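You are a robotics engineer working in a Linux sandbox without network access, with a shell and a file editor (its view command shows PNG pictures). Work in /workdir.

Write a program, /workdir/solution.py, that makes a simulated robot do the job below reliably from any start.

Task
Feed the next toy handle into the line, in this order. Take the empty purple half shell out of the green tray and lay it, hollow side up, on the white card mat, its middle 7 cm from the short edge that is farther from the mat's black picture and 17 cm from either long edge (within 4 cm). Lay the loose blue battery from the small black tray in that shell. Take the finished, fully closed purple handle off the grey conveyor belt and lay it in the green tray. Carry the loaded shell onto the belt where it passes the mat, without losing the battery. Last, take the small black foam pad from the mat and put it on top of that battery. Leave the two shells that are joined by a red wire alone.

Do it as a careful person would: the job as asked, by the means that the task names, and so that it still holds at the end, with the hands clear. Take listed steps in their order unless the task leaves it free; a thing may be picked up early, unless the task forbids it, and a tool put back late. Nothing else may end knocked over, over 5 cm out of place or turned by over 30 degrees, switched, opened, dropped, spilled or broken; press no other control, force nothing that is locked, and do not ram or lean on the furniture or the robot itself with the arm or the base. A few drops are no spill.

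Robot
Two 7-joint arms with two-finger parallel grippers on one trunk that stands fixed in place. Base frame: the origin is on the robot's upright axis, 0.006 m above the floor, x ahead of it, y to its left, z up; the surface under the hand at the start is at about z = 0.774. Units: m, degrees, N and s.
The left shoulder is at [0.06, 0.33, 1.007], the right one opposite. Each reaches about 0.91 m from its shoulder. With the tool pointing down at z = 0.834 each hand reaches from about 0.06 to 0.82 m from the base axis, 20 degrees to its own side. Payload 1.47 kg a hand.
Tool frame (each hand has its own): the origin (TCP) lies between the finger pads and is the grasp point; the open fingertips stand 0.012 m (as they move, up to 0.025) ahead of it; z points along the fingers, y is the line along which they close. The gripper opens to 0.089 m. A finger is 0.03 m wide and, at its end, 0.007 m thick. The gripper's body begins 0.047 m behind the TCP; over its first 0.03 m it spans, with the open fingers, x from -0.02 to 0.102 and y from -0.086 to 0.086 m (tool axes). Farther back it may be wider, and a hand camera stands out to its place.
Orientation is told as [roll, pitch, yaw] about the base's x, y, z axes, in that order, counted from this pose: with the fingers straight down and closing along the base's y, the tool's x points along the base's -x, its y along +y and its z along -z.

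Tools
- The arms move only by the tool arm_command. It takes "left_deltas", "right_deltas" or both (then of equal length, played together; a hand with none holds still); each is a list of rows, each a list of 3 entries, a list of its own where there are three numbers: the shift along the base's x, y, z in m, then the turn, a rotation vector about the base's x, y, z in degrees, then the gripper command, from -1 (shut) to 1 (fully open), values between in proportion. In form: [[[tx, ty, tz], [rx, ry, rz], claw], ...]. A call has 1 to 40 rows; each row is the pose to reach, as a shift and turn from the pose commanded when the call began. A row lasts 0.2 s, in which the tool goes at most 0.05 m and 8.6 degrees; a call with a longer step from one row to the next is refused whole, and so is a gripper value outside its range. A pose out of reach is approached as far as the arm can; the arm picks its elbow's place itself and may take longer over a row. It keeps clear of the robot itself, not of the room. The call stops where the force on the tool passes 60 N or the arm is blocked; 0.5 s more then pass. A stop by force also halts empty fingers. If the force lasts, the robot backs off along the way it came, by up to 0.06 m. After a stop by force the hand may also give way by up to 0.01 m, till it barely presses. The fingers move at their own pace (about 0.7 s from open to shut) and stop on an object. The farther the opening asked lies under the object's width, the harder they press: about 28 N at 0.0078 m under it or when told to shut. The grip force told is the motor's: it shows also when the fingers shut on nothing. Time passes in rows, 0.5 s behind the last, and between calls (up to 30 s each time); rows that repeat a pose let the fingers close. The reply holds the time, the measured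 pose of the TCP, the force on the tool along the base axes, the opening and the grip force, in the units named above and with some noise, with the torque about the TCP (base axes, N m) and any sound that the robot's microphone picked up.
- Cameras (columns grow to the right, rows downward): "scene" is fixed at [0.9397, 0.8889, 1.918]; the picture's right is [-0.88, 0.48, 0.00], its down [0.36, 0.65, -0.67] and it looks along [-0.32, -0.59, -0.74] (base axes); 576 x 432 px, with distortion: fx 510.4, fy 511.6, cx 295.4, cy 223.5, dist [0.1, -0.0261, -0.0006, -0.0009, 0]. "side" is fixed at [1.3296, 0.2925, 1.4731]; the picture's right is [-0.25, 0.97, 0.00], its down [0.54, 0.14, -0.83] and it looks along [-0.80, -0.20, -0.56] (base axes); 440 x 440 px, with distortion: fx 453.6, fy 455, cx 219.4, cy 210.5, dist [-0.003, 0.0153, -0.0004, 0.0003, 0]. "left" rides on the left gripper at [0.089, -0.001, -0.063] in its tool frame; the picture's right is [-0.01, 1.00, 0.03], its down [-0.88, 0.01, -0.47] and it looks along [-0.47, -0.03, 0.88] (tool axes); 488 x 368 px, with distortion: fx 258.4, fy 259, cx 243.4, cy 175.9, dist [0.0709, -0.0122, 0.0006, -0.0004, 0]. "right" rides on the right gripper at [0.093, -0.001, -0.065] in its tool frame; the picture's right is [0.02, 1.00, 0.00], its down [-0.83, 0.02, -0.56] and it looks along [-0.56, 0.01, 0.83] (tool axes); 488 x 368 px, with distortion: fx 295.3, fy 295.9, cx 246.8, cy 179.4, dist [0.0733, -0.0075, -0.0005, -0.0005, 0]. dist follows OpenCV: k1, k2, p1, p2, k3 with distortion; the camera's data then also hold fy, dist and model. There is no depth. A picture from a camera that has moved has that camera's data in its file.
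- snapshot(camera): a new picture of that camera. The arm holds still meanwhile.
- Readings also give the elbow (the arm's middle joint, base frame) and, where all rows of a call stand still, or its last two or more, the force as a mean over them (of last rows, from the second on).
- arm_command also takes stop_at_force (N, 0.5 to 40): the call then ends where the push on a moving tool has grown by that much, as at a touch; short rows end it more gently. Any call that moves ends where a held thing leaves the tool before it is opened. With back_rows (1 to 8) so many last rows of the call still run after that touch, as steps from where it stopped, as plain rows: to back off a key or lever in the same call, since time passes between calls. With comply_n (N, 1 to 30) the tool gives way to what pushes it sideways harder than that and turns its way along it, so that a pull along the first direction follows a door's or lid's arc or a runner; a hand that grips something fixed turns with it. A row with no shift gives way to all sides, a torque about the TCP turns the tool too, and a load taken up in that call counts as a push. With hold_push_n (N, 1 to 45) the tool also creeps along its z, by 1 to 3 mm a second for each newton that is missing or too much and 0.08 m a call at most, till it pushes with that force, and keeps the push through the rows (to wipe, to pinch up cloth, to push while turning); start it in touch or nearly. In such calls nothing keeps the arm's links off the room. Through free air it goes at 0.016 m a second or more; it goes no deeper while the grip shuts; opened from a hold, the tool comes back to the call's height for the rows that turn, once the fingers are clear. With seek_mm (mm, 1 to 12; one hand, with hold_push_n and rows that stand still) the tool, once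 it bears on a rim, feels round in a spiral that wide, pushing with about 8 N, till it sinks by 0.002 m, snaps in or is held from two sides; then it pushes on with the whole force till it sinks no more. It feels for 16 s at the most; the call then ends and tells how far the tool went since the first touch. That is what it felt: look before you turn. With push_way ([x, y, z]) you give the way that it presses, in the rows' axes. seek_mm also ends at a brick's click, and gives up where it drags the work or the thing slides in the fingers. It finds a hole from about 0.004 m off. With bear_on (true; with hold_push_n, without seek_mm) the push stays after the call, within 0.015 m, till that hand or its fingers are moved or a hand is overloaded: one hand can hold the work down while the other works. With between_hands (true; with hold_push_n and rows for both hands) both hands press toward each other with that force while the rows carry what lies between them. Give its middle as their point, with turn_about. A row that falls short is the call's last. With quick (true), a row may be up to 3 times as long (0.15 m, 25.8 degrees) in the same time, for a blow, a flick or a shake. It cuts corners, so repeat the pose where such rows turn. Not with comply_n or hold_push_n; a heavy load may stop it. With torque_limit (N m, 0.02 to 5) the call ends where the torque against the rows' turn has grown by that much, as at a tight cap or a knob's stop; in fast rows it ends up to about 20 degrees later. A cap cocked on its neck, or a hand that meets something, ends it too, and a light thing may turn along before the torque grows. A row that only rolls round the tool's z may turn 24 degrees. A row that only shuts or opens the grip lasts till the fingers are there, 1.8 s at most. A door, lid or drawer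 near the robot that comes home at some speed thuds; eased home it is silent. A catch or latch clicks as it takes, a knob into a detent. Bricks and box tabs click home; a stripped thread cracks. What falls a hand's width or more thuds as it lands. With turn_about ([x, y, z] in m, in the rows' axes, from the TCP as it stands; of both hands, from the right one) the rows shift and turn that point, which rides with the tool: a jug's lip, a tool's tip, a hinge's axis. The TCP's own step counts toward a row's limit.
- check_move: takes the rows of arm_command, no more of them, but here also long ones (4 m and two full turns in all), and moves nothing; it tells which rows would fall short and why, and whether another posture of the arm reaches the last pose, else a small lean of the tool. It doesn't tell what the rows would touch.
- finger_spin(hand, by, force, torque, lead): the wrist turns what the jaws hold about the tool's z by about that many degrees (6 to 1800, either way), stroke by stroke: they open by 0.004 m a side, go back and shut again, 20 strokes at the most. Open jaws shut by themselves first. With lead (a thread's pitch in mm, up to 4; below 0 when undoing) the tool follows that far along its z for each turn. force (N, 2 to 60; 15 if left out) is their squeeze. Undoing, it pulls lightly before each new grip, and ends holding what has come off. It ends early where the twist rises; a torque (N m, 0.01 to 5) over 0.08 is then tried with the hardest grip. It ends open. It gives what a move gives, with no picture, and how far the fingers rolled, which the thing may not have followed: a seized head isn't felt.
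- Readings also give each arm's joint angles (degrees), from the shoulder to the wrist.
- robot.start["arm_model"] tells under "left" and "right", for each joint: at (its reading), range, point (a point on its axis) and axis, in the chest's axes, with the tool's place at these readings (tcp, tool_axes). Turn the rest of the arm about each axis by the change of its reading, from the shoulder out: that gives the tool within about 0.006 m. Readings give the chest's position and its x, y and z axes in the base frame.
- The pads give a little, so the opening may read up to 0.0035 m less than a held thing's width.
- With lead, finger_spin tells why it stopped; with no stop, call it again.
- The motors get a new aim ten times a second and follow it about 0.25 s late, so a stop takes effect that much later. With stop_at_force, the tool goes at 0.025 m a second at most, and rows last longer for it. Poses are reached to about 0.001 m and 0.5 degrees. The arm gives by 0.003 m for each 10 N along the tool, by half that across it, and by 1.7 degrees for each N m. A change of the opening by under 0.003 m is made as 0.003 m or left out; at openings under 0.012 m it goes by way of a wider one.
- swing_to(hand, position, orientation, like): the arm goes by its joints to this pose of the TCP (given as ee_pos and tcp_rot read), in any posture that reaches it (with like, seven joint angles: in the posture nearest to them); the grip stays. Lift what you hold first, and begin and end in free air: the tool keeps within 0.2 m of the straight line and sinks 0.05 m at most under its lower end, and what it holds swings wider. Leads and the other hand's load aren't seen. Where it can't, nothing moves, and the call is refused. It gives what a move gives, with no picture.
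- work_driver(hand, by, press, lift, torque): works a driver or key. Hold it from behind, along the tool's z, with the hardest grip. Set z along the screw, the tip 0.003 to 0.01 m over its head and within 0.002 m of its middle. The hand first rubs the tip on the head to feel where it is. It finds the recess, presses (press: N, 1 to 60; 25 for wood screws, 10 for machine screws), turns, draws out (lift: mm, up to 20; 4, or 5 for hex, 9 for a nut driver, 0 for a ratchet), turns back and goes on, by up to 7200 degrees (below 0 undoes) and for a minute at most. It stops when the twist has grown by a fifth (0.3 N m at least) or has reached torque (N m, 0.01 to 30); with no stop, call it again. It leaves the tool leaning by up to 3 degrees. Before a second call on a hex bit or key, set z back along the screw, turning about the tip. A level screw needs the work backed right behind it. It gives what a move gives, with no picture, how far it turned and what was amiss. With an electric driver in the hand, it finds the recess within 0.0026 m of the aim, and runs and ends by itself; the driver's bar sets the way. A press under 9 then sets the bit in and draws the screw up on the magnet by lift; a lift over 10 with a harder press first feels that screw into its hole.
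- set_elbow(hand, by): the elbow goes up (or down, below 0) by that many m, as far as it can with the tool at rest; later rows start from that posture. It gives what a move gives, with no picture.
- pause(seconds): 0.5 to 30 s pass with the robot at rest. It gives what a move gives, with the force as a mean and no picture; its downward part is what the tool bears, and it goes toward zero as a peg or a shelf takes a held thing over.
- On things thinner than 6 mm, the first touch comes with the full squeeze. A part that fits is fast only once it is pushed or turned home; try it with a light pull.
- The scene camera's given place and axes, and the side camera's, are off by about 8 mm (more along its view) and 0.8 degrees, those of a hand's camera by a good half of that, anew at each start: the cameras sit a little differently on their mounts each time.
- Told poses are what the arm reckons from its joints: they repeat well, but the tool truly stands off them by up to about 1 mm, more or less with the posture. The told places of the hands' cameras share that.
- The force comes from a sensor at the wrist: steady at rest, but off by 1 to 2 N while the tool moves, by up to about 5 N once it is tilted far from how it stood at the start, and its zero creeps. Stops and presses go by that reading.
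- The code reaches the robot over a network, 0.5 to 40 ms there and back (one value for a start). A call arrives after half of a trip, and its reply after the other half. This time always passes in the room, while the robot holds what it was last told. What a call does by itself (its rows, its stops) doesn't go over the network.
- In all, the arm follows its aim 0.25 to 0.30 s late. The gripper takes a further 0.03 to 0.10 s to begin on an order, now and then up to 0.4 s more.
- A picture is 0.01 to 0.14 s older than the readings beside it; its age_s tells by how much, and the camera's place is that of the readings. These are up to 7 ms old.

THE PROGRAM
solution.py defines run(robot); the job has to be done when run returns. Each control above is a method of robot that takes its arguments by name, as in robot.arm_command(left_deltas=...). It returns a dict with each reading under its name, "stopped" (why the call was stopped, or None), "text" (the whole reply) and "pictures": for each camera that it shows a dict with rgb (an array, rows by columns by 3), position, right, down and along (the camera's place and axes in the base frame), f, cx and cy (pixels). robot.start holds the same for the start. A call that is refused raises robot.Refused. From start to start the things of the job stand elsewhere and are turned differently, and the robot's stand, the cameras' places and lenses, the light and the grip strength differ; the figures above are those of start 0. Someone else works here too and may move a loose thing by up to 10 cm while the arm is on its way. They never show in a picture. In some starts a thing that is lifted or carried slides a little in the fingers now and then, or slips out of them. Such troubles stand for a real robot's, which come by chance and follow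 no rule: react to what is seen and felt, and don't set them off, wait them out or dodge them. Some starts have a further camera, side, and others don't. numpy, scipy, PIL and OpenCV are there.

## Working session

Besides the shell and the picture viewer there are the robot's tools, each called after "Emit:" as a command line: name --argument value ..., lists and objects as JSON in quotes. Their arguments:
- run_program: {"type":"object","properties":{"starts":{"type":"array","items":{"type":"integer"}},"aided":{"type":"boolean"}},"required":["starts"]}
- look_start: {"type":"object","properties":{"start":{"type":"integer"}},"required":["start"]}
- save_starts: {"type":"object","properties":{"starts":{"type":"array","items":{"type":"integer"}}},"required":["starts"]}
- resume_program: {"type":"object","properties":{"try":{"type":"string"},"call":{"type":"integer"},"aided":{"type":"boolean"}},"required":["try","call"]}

Start 0 reads:
time: 0.0
left_ee_pos: [0.3684, 0.132, 1.1031]
left_tcp_rot: [-0.1, 0.0, 0.0]
left_wrist_force: [0.0, 0.0, 0.0]
left_moment: [0.0, 0.0, 0.0]
left_width: 0.0888
left_finger_force: 0.1
left_joint angles: [44.1, -21.6, -9.0, 115.7, -3.2, 85.6, -144.1]
left_elbow: [0.0231, 0.377, 1.299]
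right_ee_pos: [0.4792, -0.3209, 1.0147]
right_tcp_rot: [-0.1, 0.0, -0.1]
right_wrist_force: [0.0, 0.0, 0.0]
right_moment: [0.0, 0.0, 0.0]
right_width: 0.0888
right_finger_force: 0.1
right_joint angles: [85.1, -39.3, -65.6, 118.6, -35.7, 81.9, -148.6]
right_elbow: [0.0931, -0.5019, 1.2479]
chest position: [-0.0, 0.0001, 1.007]
chest axes: [[1.0, -0.0002, 0.0], [0.0002, 1.0, 0.0], [0.0, 0.0, 1.0]]
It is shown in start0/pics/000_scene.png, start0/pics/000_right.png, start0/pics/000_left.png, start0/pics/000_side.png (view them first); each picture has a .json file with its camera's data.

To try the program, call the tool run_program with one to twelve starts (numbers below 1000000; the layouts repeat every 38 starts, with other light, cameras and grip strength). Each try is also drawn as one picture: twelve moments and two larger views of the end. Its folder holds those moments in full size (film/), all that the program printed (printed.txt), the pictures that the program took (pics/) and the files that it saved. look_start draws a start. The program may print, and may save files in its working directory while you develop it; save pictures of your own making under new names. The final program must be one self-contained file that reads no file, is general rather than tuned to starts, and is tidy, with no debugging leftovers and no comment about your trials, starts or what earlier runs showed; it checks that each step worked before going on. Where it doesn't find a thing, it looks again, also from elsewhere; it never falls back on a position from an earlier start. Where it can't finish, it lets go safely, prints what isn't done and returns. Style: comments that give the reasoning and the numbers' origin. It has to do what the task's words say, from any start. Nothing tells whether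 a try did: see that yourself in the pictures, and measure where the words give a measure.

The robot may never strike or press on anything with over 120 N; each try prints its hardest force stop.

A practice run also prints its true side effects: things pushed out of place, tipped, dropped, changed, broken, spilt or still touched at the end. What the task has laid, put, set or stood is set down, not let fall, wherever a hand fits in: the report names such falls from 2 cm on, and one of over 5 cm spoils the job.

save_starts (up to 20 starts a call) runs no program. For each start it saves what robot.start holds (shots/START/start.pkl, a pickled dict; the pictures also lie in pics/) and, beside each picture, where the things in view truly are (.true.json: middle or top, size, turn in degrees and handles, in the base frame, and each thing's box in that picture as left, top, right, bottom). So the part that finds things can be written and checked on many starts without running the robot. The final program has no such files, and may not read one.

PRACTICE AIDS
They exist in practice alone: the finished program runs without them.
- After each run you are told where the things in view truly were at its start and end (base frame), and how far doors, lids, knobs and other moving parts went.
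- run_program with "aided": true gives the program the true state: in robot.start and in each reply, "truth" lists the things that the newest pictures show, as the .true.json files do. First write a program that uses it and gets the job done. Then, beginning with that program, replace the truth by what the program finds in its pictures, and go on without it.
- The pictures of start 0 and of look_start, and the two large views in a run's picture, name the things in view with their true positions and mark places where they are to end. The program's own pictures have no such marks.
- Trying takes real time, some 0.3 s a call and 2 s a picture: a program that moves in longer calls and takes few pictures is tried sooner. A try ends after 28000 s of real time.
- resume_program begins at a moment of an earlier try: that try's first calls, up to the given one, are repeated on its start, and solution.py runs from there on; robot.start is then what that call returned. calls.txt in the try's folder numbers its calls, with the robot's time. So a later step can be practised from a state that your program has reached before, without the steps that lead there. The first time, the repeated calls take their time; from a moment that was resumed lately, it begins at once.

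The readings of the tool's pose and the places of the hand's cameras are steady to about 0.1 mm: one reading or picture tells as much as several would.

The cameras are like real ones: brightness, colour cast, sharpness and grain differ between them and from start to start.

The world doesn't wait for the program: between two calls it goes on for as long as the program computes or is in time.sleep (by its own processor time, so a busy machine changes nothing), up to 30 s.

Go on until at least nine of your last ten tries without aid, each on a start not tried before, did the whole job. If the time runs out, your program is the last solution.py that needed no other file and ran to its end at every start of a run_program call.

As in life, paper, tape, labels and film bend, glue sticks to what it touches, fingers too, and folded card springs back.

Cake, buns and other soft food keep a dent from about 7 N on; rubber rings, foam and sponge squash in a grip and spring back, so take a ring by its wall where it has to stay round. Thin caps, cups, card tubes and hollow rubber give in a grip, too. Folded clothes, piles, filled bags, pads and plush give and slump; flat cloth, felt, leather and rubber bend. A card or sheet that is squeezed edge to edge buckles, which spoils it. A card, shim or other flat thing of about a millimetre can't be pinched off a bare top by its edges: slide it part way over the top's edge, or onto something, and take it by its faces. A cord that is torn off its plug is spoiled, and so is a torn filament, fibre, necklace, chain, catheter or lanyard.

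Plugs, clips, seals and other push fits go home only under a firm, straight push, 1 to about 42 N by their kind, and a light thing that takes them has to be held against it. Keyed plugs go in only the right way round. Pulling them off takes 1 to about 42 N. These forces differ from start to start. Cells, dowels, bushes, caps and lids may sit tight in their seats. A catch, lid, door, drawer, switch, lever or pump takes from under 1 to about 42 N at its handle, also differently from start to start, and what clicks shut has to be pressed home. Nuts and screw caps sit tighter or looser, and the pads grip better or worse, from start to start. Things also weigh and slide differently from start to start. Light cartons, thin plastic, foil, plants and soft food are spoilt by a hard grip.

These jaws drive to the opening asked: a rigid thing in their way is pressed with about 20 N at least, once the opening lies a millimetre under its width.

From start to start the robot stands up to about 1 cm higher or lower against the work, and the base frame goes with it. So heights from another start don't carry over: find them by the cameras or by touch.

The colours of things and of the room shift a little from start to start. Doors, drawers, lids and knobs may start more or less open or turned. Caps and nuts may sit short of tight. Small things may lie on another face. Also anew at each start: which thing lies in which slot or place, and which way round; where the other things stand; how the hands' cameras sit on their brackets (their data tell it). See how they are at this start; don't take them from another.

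```bash
cd /workdir; ls -laR . | head -50; cat start0/pics/*.json; nproc; free -g; python3 -c "import cv2, numpy, scipy; print(cv2.__version__, numpy.__version__, scipy.__version__)"; pip list 2>/dev/null
```

```text
.:
total 16
drwxr-xr-x  4 agent agent 4096 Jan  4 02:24 .
drwxr-xr-x 22 root  root  4096 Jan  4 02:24 ..
drwxr-xr-x  2 agent agent 4096 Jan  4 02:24 pics
drwxr-xr-x  3 agent agent 4096 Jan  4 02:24 start0

./pics:
total 8
drwxr-xr-x 2 agent agent 4096 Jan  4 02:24 .
drwxr-xr-x 4 agent agent 4096 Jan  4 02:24 ..

./start0:
total 12
drwxr-xr-x 3 agent agent 4096 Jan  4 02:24 .
drwxr-xr-x 4 agent agent 4096 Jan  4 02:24 ..
drwxr-xr-x 2 agent agent 4096 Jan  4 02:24 pics

./start0/pics:
total 1152
drwxr-xr-x 2 agent agent   4096 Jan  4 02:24 .
drwxr-xr-x 3 agent agent   4096 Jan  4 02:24 ..
-rw-r--r-- 1 agent agent    275 Jan  1  1970 000_left.json
-rw-r--r-- 1 agent agent 245115 Jan  1  1970 000_left.png
-rw-r--r-- 1 agent agent    279 Jan  1  1970 000_right.json
-rw-r--r-- 1 agent agent 251993 Jan  1  1970 000_right.png
-rw-r--r-- 1 agent agent    272 Jan  1  1970 000_scene.json
-rw-r--r-- 1 agent agent 364934 Jan  1  1970 000_scene.png
-rw-r--r-- 1 agent agent    275 Jan  1  1970 000_side.json
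-rw-r--r-- 1 agent agent 285853 Jan  1  1970 000_side.png
{"position": [0.2791, 0.1322, 1.1658], "right": [0.0058, 0.9996, -0.0263], "down": [0.8804, 0.0073, 0.4743], "along": [0.4743, -0.026, -0.88], "f": 258.4, "cx": 243.4, "cy": 175.9, "fy": 259.0, "dist": [0.0709, -0.0122, 0.0006, -0.0004, 0], "model": "radial", "age_s": 0.112}{"position": [0.3853, -0.3211, 1.0806], "right": [-0.0143, 0.9999, -0.0056], "down": [0.8257, 0.015, 0.5639], "along": [0.5639, 0.0034, -0.8258], "f": 295.3, "cx": 246.8, "cy": 179.4, "fy": 295.9, "dist": [0.0733, -0.0075, -0.0005, -0.0005, 0], "model": "radial", "age_s": 0.111}{"position": [0.9397, 0.8889, 1.918], "right": [-0.8753, 0.4836, 0.0], "down": [0.3585, 0.6488, -0.6712], "along": [-0.3246, -0.5875, -0.7413], "f": 510.4, "cx": 295.4, "cy": 223.5, "fy": 511.6, "dist": [0.1, -0.0261, -0.0006, -0.0009, 0], "model": "radial", "age_s": 0.1}{"position": [1.3296, 0.2925, 1.4731], "right": [-0.2462, 0.9692, 0.0], "down": [0.5421, 0.1377, -0.829], "along": [-0.8035, -0.2041, -0.5593], "f": 453.6, "cx": 219.4, "cy": 210.5, "fy": 455.0, "dist": [-0.003, 0.0153, -0.0004, 0.0003, 0], "model": "radial", "age_s": 0.088}2
               total        used        free      shared  buff/cache   available
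Mem:               3           0           3           0           0           3
Swap:              0           0           0
4.12.0 2.3.5 1.16.1
```

View /workdir/start0/pics/000_scene.png

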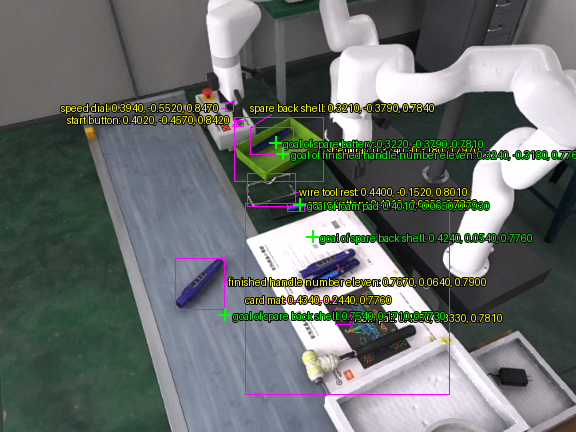

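View /workdir/start0/pics/000_right.png

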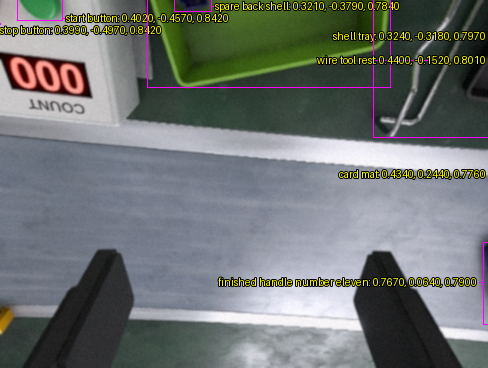

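View /workdir/start0/pics/000_left.png

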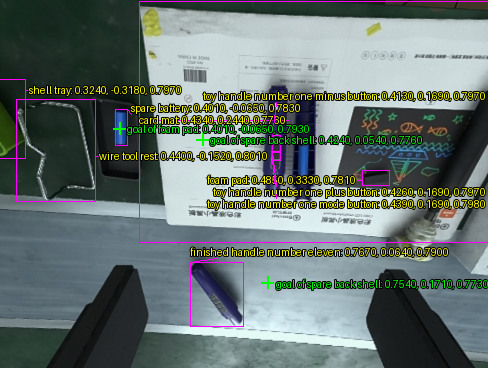

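View /workdir/start0/pics/000_side.png

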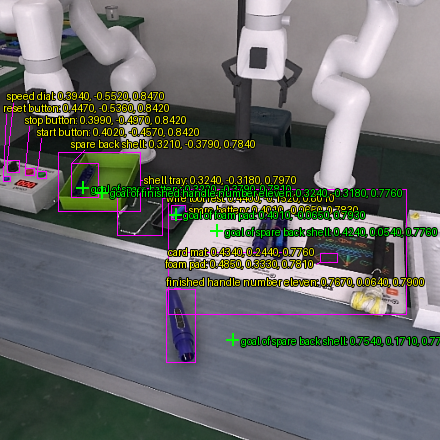

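Emit:
save_starts --starts '[0,1,2,3,4,5,6,7,8,9,10,11,12,13,14,15,16,17,18,19]'

```text
shots/0: start.pkl, pics/000_scene.true.json, pics/000_right.true.json, pics/000_left.true.json, pics/000_side.true.json
shots/1: start.pkl, pics/000_scene.true.json, pics/000_right.true.json, pics/000_left.true.json, pics/000_side.true.json
shots/2: start.pkl, pics/000_scene.true.json, pics/000_right.true.json, pics/000_left.true.json, pics/000_side.true.json
shots/3: start.pkl, pics/000_scene.true.json, pics/000_right.true.json, pics/000_left.true.json, pics/000_side.true.json
shots/4: start.pkl, pics/000_scene.true.json, pics/000_right.true.json, pics/000_left.true.json, pics/000_side.true.json
shots/5: start.pkl, pics/000_scene.true.json, pics/000_right.true.json, pics/000_left.true.json, pics/000_side.true.json
shots/6: start.pkl, pics/000_scene.true.json, pics/000_right.true.json, pics/000_left.true.json, pics/000_side.true.json
shots/7: start.pkl, pics/000_scene.true.json, pics/000_right.true.json, pics/000_left.true.json, pics/000_side.true.json
shots/8: start.pkl, pics/000_scene.true.json, pics/000_right.true.json, pics/000_left.true.json, pics/000_side.true.json
shots/9: start.pkl, pics/000_scene.true.json, pics/000_right.true.json, pics/000_left.true.json, pics/000_side.true.json
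shots/10: start.pkl, pics/000_scene.true.json, pics/000_right.true.json, pics/000_left.true.json, pics/000_side.true.json
shots/11: start.pkl, pics/000_scene.true.json, pics/000_right.true.json, pics/000_left.true.json, pics/000_side.true.json
shots/12: start.pkl, pics/000_scene.true.json, pics/000_right.true.json, pics/000_left.true.json, pics/000_side.true.json
shots/13: start.pkl, pics/000_scene.true.json, pics/000_right.true.json, pics/000_left.true.json, pics/000_side.true.json
shots/14: start.pkl, pics/000_scene.true.json, pics/000_right.true.json, pics/000_left.true.json, pics/000_side.true.json
shots/15: start.pkl, pics/000_scene.true.json, pics/000_right.true.json, pics/000_left.true.json, pics/000_side.true.json
shots/16: start.pkl, pics/000_scene.true.json, pics/000_right.true.json, pics/000_left.true.json, pics/000_side.true.json
shots/17: start.pkl, pics/000_scene.true.json, pics/000_right.true.json, pics/000_left.true.json, pics/000_side.true.json
shots/18: start.pkl, pics/000_scene.true.json, pics/000_right.true.json, pics/000_left.true.json, pics/000_side.true.json
shots/19: start.pkl, pics/000_scene.true.json, pics/000_right.true.json, pics/000_left.true.json, pics/000_side.true.json
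```

```bash
cd /workdir; ls -R shots | head -40; cat shots/0/pics/*scene.true.json
```

```text
shots:
0
1
10
11
12
13
14
15
16
17
18
19
2
3
4
5
6
7
8
9

shots/0:
pics
start.pkl

shots/0/pics:
000_left.json
000_left.png
000_left.true.json
000_right.json
000_right.png
000_right.true.json
000_scene.json
000_scene.png
000_scene.true.json
000_side.json
000_side.png
000_side.true.json

{"time_s": 0.0, "things": [{"name": "spare back shell", "centre": [0.321, -0.379, 0.784], "size": [0.038, 0.175, 0.019], "yaw": 101.0, "tilt": 2, "foot_top_z": [0.77, 0.797], "box": [250, 127, 293, 154]}, {"name": "card mat", "top": [0.434, 0.244, 0.776], "size": [0.49, 0.31], "yaw": -93.0, "box": [245, 203, 449, 394]}, {"name": "spare battery", "centre": [0.401, -0.065, 0.783], "size": [0.014, 0.051, 0.014], "yaw": 76.0, "tilt": 0, "foot_top_z": [0.776, 0.79], "box": [287, 203, 304, 211]}, {"name": "finished handle number eleven", "centre": [0.767, 0.064, 0.79], "size": [0.038, 0.183, 0.038], "yaw": -61.0, "tilt": 2, "foot_top_z": [0.767, 0.813], "box": [175, 258, 224, 309]}, {"name": "shell tray", "top": [0.324, -0.318, 0.776], "size": [0.154, 0.234], "yaw": 101.0}, {"name": "conveyor belt", "top": [0.754, 0.171, 0.773], "size": [0.6, 0.28], "yaw": -95.0}, {"name": "foam pad", "centre": [0.485, 0.333, 0.781], "corners": [[0.495, 0.317, 0.784], [0.488, 0.351, 0.784], [0.474, 0.348, 0.779], [0.482, 0.314, 0.779]], "top_z": 0.786, "box": [335, 309, 350, 324]}, {"name": "start button", "centre": [0.402, -0.457, 0.842], "handles": [[0.402, -0.457, 0.846]], "moves": "slides", "axis": [0.0, 0.0, -1.0], "now": -0.0, "shut_open": [0.0, 0.004], "box": [236, 120, 243, 126]}, {"name": "stop button", "centre": [0.399, -0.497, 0.842], "handles": [[0.399, -0.497, 0.846]], "moves": "slides", "axis": [0.0, 0.0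, -1.0], "now": -0.0, "shut_open": [0.0, 0.004]}, {"name": "shell tray", "centre": [0.324, -0.318, 0.797], "size": [0.172, 0.252, 0.045], "yaw": 101.0, "tilt": 0, "foot_top_z": [0.774, 0.819], "box": [234, 117, 323, 181]}, {"name": "wire tool rest", "centre": [0.44, -0.152, 0.801], "size": [0.054, 0.149, 0.055], "yaw": -97.0, "tilt": 2, "foot_top_z": [0.772, 0.83], "box": [247, 173, 295, 206]}, {"name": "reset button", "centre": [0.447, -0.536, 0.842], "handles": [[0.447, -0.536, 0.846]], "moves": "slides", "axis": [0.0, 0.0, -1.0], "now": -0.0, "shut_open": [0.0, 0.004]}, {"name": "speed dial", "centre": [0.394, -0.552, 0.847], "handles": [[0.394, -0.552, 0.854]], "moves": "turns", "axis": [0.0, 0.0, -1.0], "pivot": [0.394, -0.552, 0.837], "now": 0.0, "shut_open": [-90.0, 90.0], "box": [225, 102, 233, 111]}, {"name": "toy handle number one minus button", "centre": [0.413, 0.169, 0.797], "handles": [[0.413, 0.169, 0.798]], "moves": "slides", "axis": [0.0, 0.0, -1.0], "now": -0.0, "shut_open": [0.0, 0.001]}, {"name": "toy handle number one plus button", "centre": [0.426, 0.169, 0.797], "handles": [[0.426, 0.169, 0.798]], "moves": "slides", "axis": [0.0, 0.0, -1.0], "now": -0.0, "shut_open": [0.0, 0.001]}, {"name": "toy handle number one mode button", "centre": [0.439, 0.169, 0.798], "handles": [[0.439, 0.169, 0.799]], "moves": "slides", "axis": [0.0, 0.0, -1.0], "now": -0.0, "shut_open": [0.0, 0.001]}]}
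```

Emit:
save_starts --starts '[20,21,22,23,24,25,26,27,28,29,30,31,32,33,34,35,36,37]'

```text
shots/20: start.pkl, pics/000_scene.true.json, pics/000_right.true.json, pics/000_left.true.json, pics/000_side.true.json
shots/21: start.pkl, pics/000_scene.true.json, pics/000_right.true.json, pics/000_left.true.json, pics/000_side.true.json
shots/22: start.pkl, pics/000_scene.true.json, pics/000_right.true.json, pics/000_left.true.json, pics/000_side.true.json
shots/23: start.pkl, pics/000_scene.true.json, pics/000_right.true.json, pics/000_left.true.json, pics/000_side.true.json
shots/24: start.pkl, pics/000_scene.true.json, pics/000_right.true.json, pics/000_left.true.json, pics/000_side.true.json
shots/25: start.pkl, pics/000_scene.true.json, pics/000_right.true.json, pics/000_left.true.json, pics/000_side.true.json
shots/26: start.pkl, pics/000_scene.true.json, pics/000_right.true.json, pics/000_left.true.json, pics/000_side.true.json
shots/27: start.pkl, pics/000_scene.true.json, pics/000_right.true.json, pics/000_left.true.json, pics/000_side.true.json
shots/28: start.pkl, pics/000_scene.true.json, pics/000_right.true.json, pics/000_left.true.json, pics/000_side.true.json
shots/29: start.pkl, pics/000_scene.true.json, pics/000_right.true.json, pics/000_left.true.json, pics/000_side.true.json
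shots/30: start.pkl, pics/000_scene.true.json, pics/000_right.true.json, pics/000_left.true.json, pics/000_side.true.json
shots/31: start.pkl, pics/000_scene.true.json, pics/000_right.true.json, pics/000_left.true.json, pics/000_side.true.json
shots/32: start.pkl, pics/000_scene.true.json, pics/000_right.true.json, pics/000_left.true.json, pics/000_side.true.json
shots/33: start.pkl, pics/000_scene.true.json, pics/000_right.true.json, pics/000_left.true.json, pics/000_side.true.json
shots/34: start.pkl, pics/000_scene.true.json, pics/000_right.true.json, pics/000_left.true.json, pics/000_side.true.json
shots/35: start.pkl, pics/000_scene.true.json, pics/000_right.true.json, pics/000_left.true.json, pics/000_side.true.json
shots/36: start.pkl, pics/000_scene.true.json, pics/000_right.true.json, pics/000_left.true.json, pics/000_side.true.json
shots/37: start.pkl, pics/000_scene.true.json, pics/000_right.true.json, pics/000_left.true.json, pics/000_side.true.json
```

```bash
cd /workdir; mkdir -p tmp; python3 -c "
import pickle, cv2, numpy as np
s=pickle.load(open('shots/0/start.pkl','rb'))
for k,v in s.items():
    if k!='pictures': print(k,v)
for k,v in s['pictures'].items(): print(k,{a:(b if a!='rgb' else b.shape) for a,b in v.items()})
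for c in ['scene','left','side','right']:
    im=cv2.imread(f'shots/0/pics/000_{c}.png'); cv2.imwrite(f'tmp/{c}.png',cv2.resize(im,None,fx=2.5,fy=2.5,interpolation=cv2.INTER_CUBIC))
"
```

```text
stopped None
text time: 0.0
left_ee_pos: [0.3684, 0.132, 1.1031]
left_tcp_rot: [-0.1, 0.0, 0.0]
left_wrist_force: [0.0, 0.0, 0.0]
left_moment: [0.0, 0.0, 0.0]
left_width: 0.0888
left_finger_force: 0.1
left_joint angles: [44.1, -21.6, -9.0, 115.7, -3.2, 85.6, -144.1]
left_elbow: [0.0231, 0.377, 1.299]
right_ee_pos: [0.4792, -0.3209, 1.0147]
right_tcp_rot: [-0.1, 0.0, -0.1]
right_wrist_force: [0.0, 0.0, 0.0]
right_moment: [0.0, 0.0, 0.0]
right_width: 0.0888
right_finger_force: 0.1
right_joint angles: [85.1, -39.3, -65.6, 118.6, -35.7, 81.9, -148.6]
right_elbow: [0.0931, -0.5019, 1.2479]
chest position: [-0.0, 0.0001, 1.007]
chest axes: [[1.0, -0.0002, 0.0], [0.0002, 1.0, 0.0], [0.0, 0.0, 1.0]]
time 0.0
left_ee_pos [0.3684, 0.132, 1.1031]
left_tcp_rot [-0.1, 0.0, 0.0]
left_wrist_force [0.0, 0.0, 0.0]
left_moment [0.0, 0.0, 0.0]
left_width 0.0888
left_finger_force 0.1
left_joint angles [44.1, -21.6, -9.0, 115.7, -3.2, 85.6, -144.1]
left_elbow [0.0231, 0.377, 1.299]
right_ee_pos [0.4792, -0.3209, 1.0147]
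right_tcp_rot [-0.1, 0.0, -0.1]
right_wrist_force [0.0, 0.0, 0.0]
right_moment [0.0, 0.0, 0.0]
right_width 0.0888
right_finger_force 0.1
right_joint angles [85.1, -39.3, -65.6, 118.6, -35.7, 81.9, -148.6]
right_elbow [0.0931, -0.5019, 1.2479]
chest position [-0.0, 0.0001, 1.007]
chest axes [[1.0, -0.0002, 0.0], [0.0002, 1.0, 0.0], [0.0, 0.0, 1.0]]
arm_model {'left': {'at': [44.09, -21.56, -9.02, 115.67, -3.24, 85.61, -144.07], 'range': [[-175.0, 175.0], [-116.0, 118.0], [-175.0, 175.0], [-3.0, 181.0], [-175.0, 175.0], [-95.0, 178.0], [-175.0, 175.0]], 'point': [[0.06, 0.33, 0.0], [0.06, 0.33, 0.0], [-0.0173, 0.4049, 0.2725], [0.023, 0.3773, 0.2916], [0.3069, 0.177, 0.3427], [0.3069, 0.177, 0.3427], [0.3684, 0.1322, 0.2458]], 'axis': [[0.0, 0.0, -1.0], [0.6958, 0.7182, 0.0], [0.2639, -0.2557, -0.93], [0.5825, 0.8108, -0.0576], [-0.8073, 0.5853, 0.0759], [0.5869, 0.8097, -0.0013], [0.0002, 0.0014, 1.0]], 'slides': [False, False, False, False, False, False, False], 'tcp': [0.3684, 0.132, 0.096], 'tool_axes': [[-1.0, 0.0001, 0.0002], [0.0001, 1.0, -0.0014], [-0.0002, -0.0014, -1.0]]}, 'right': {'at': [85.14, -39.26, -65.58, 118.64, -35.73, 81.9, -148.61], 'range': [[-175.0, 175.0], [-116.0, 118.0], [-175.0, 175.0], [-3.0, 181.0], [-175.0, 175.0], [-95.0, 178.0], [-175.0, 175.0]], 'point': [[0.06, -0.33, 0.0], [0.06, -0.33, 0.0], [0.0443, -0.5148, 0.2269], [0.0934, -0.5021, 0.2406], [0.4141, -0.3597, 0.2545], [0.4141, -0.3597, 0.2545], [0.4791, -0.3204, 0.1575]], 'axis': [[0.0, 0.0, 1.0], [-0.9964, 0.0846, 0.0], [-0.0536, -0.6306, 0.7743], [-0.3523, 0.7375, 0.5762], [0.8457, 0.5146, -0.1416], [-0.5201, 0.8541, -0.0023], [0.0007, -0.0023, -1.0]], 'slides': [False, False, False, False, False, False, False], 'tcp': [0.4792, -0.3207, 0.0077], 'tool_axes': [[-1.0, 0.0009, -0.0007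], [0.0009, 1.0, -0.0023], [0.0007, -0.0023, -1.0]]}}
scene {'position': array([0.9397, 0.8889, 1.918 ]), 'right': array([-0.8753,  0.4836,  0.    ]), 'down': array([ 0.3585,  0.6488, -0.6712]), 'along': array([-0.3246, -0.5875, -0.7413]), 'f': 510.4, 'cx': 295.4, 'cy': 223.5, 'fy': 511.6, 'dist': array([ 0.1   , -0.0261, -0.0006, -0.0009,  0.    ]), 'model': 'radial', 'age_s': 0.1, 'rgb': (432, 576, 3)}
right {'position': array([ 0.3853, -0.3211,  1.0806]), 'right': array([-0.0143,  0.9999, -0.0056]), 'down': array([0.8257, 0.015 , 0.5639]), 'along': array([ 0.5639,  0.0034, -0.8258]), 'f': 295.3, 'cx': 246.8, 'cy': 179.4, 'fy': 295.9, 'dist': array([ 0.0733, -0.0075, -0.0005, -0.0005,  0.    ]), 'model': 'radial', 'age_s': 0.111, 'rgb': (368, 488, 3)}
left {'position': array([0.2791, 0.1322, 1.1658]), 'right': array([ 0.0058,  0.9996, -0.0263]), 'down': array([0.8804, 0.0073, 0.4743]), 'along': array([ 0.4743, -0.026 , -0.88  ]), 'f': 258.4, 'cx': 243.4, 'cy': 175.9, 'fy': 259.0, 'dist': array([ 0.0709, -0.0122,  0.0006, -0.0004,  0.    ]), 'model': 'radial', 'age_s': 0.112, 'rgb': (368, 488, 3)}
side {'position': array([1.3296, 0.2925, 1.4731]), 'right': array([-0.2462,  0.9692,  0.    ]), 'down': array([ 0.5421,  0.1377, -0.829 ]), 'along': array([-0.8035, -0.2041, -0.5593]), 'f': 453.6, 'cx': 219.4, 'cy': 210.5, 'fy': 455.0, 'dist': array([-0.003 ,  0.0153, -0.0004,  0.0003,  0.    ]), 'model': 'radial', 'age_s': 0.088, 'rgb': (440, 440, 3)}
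```

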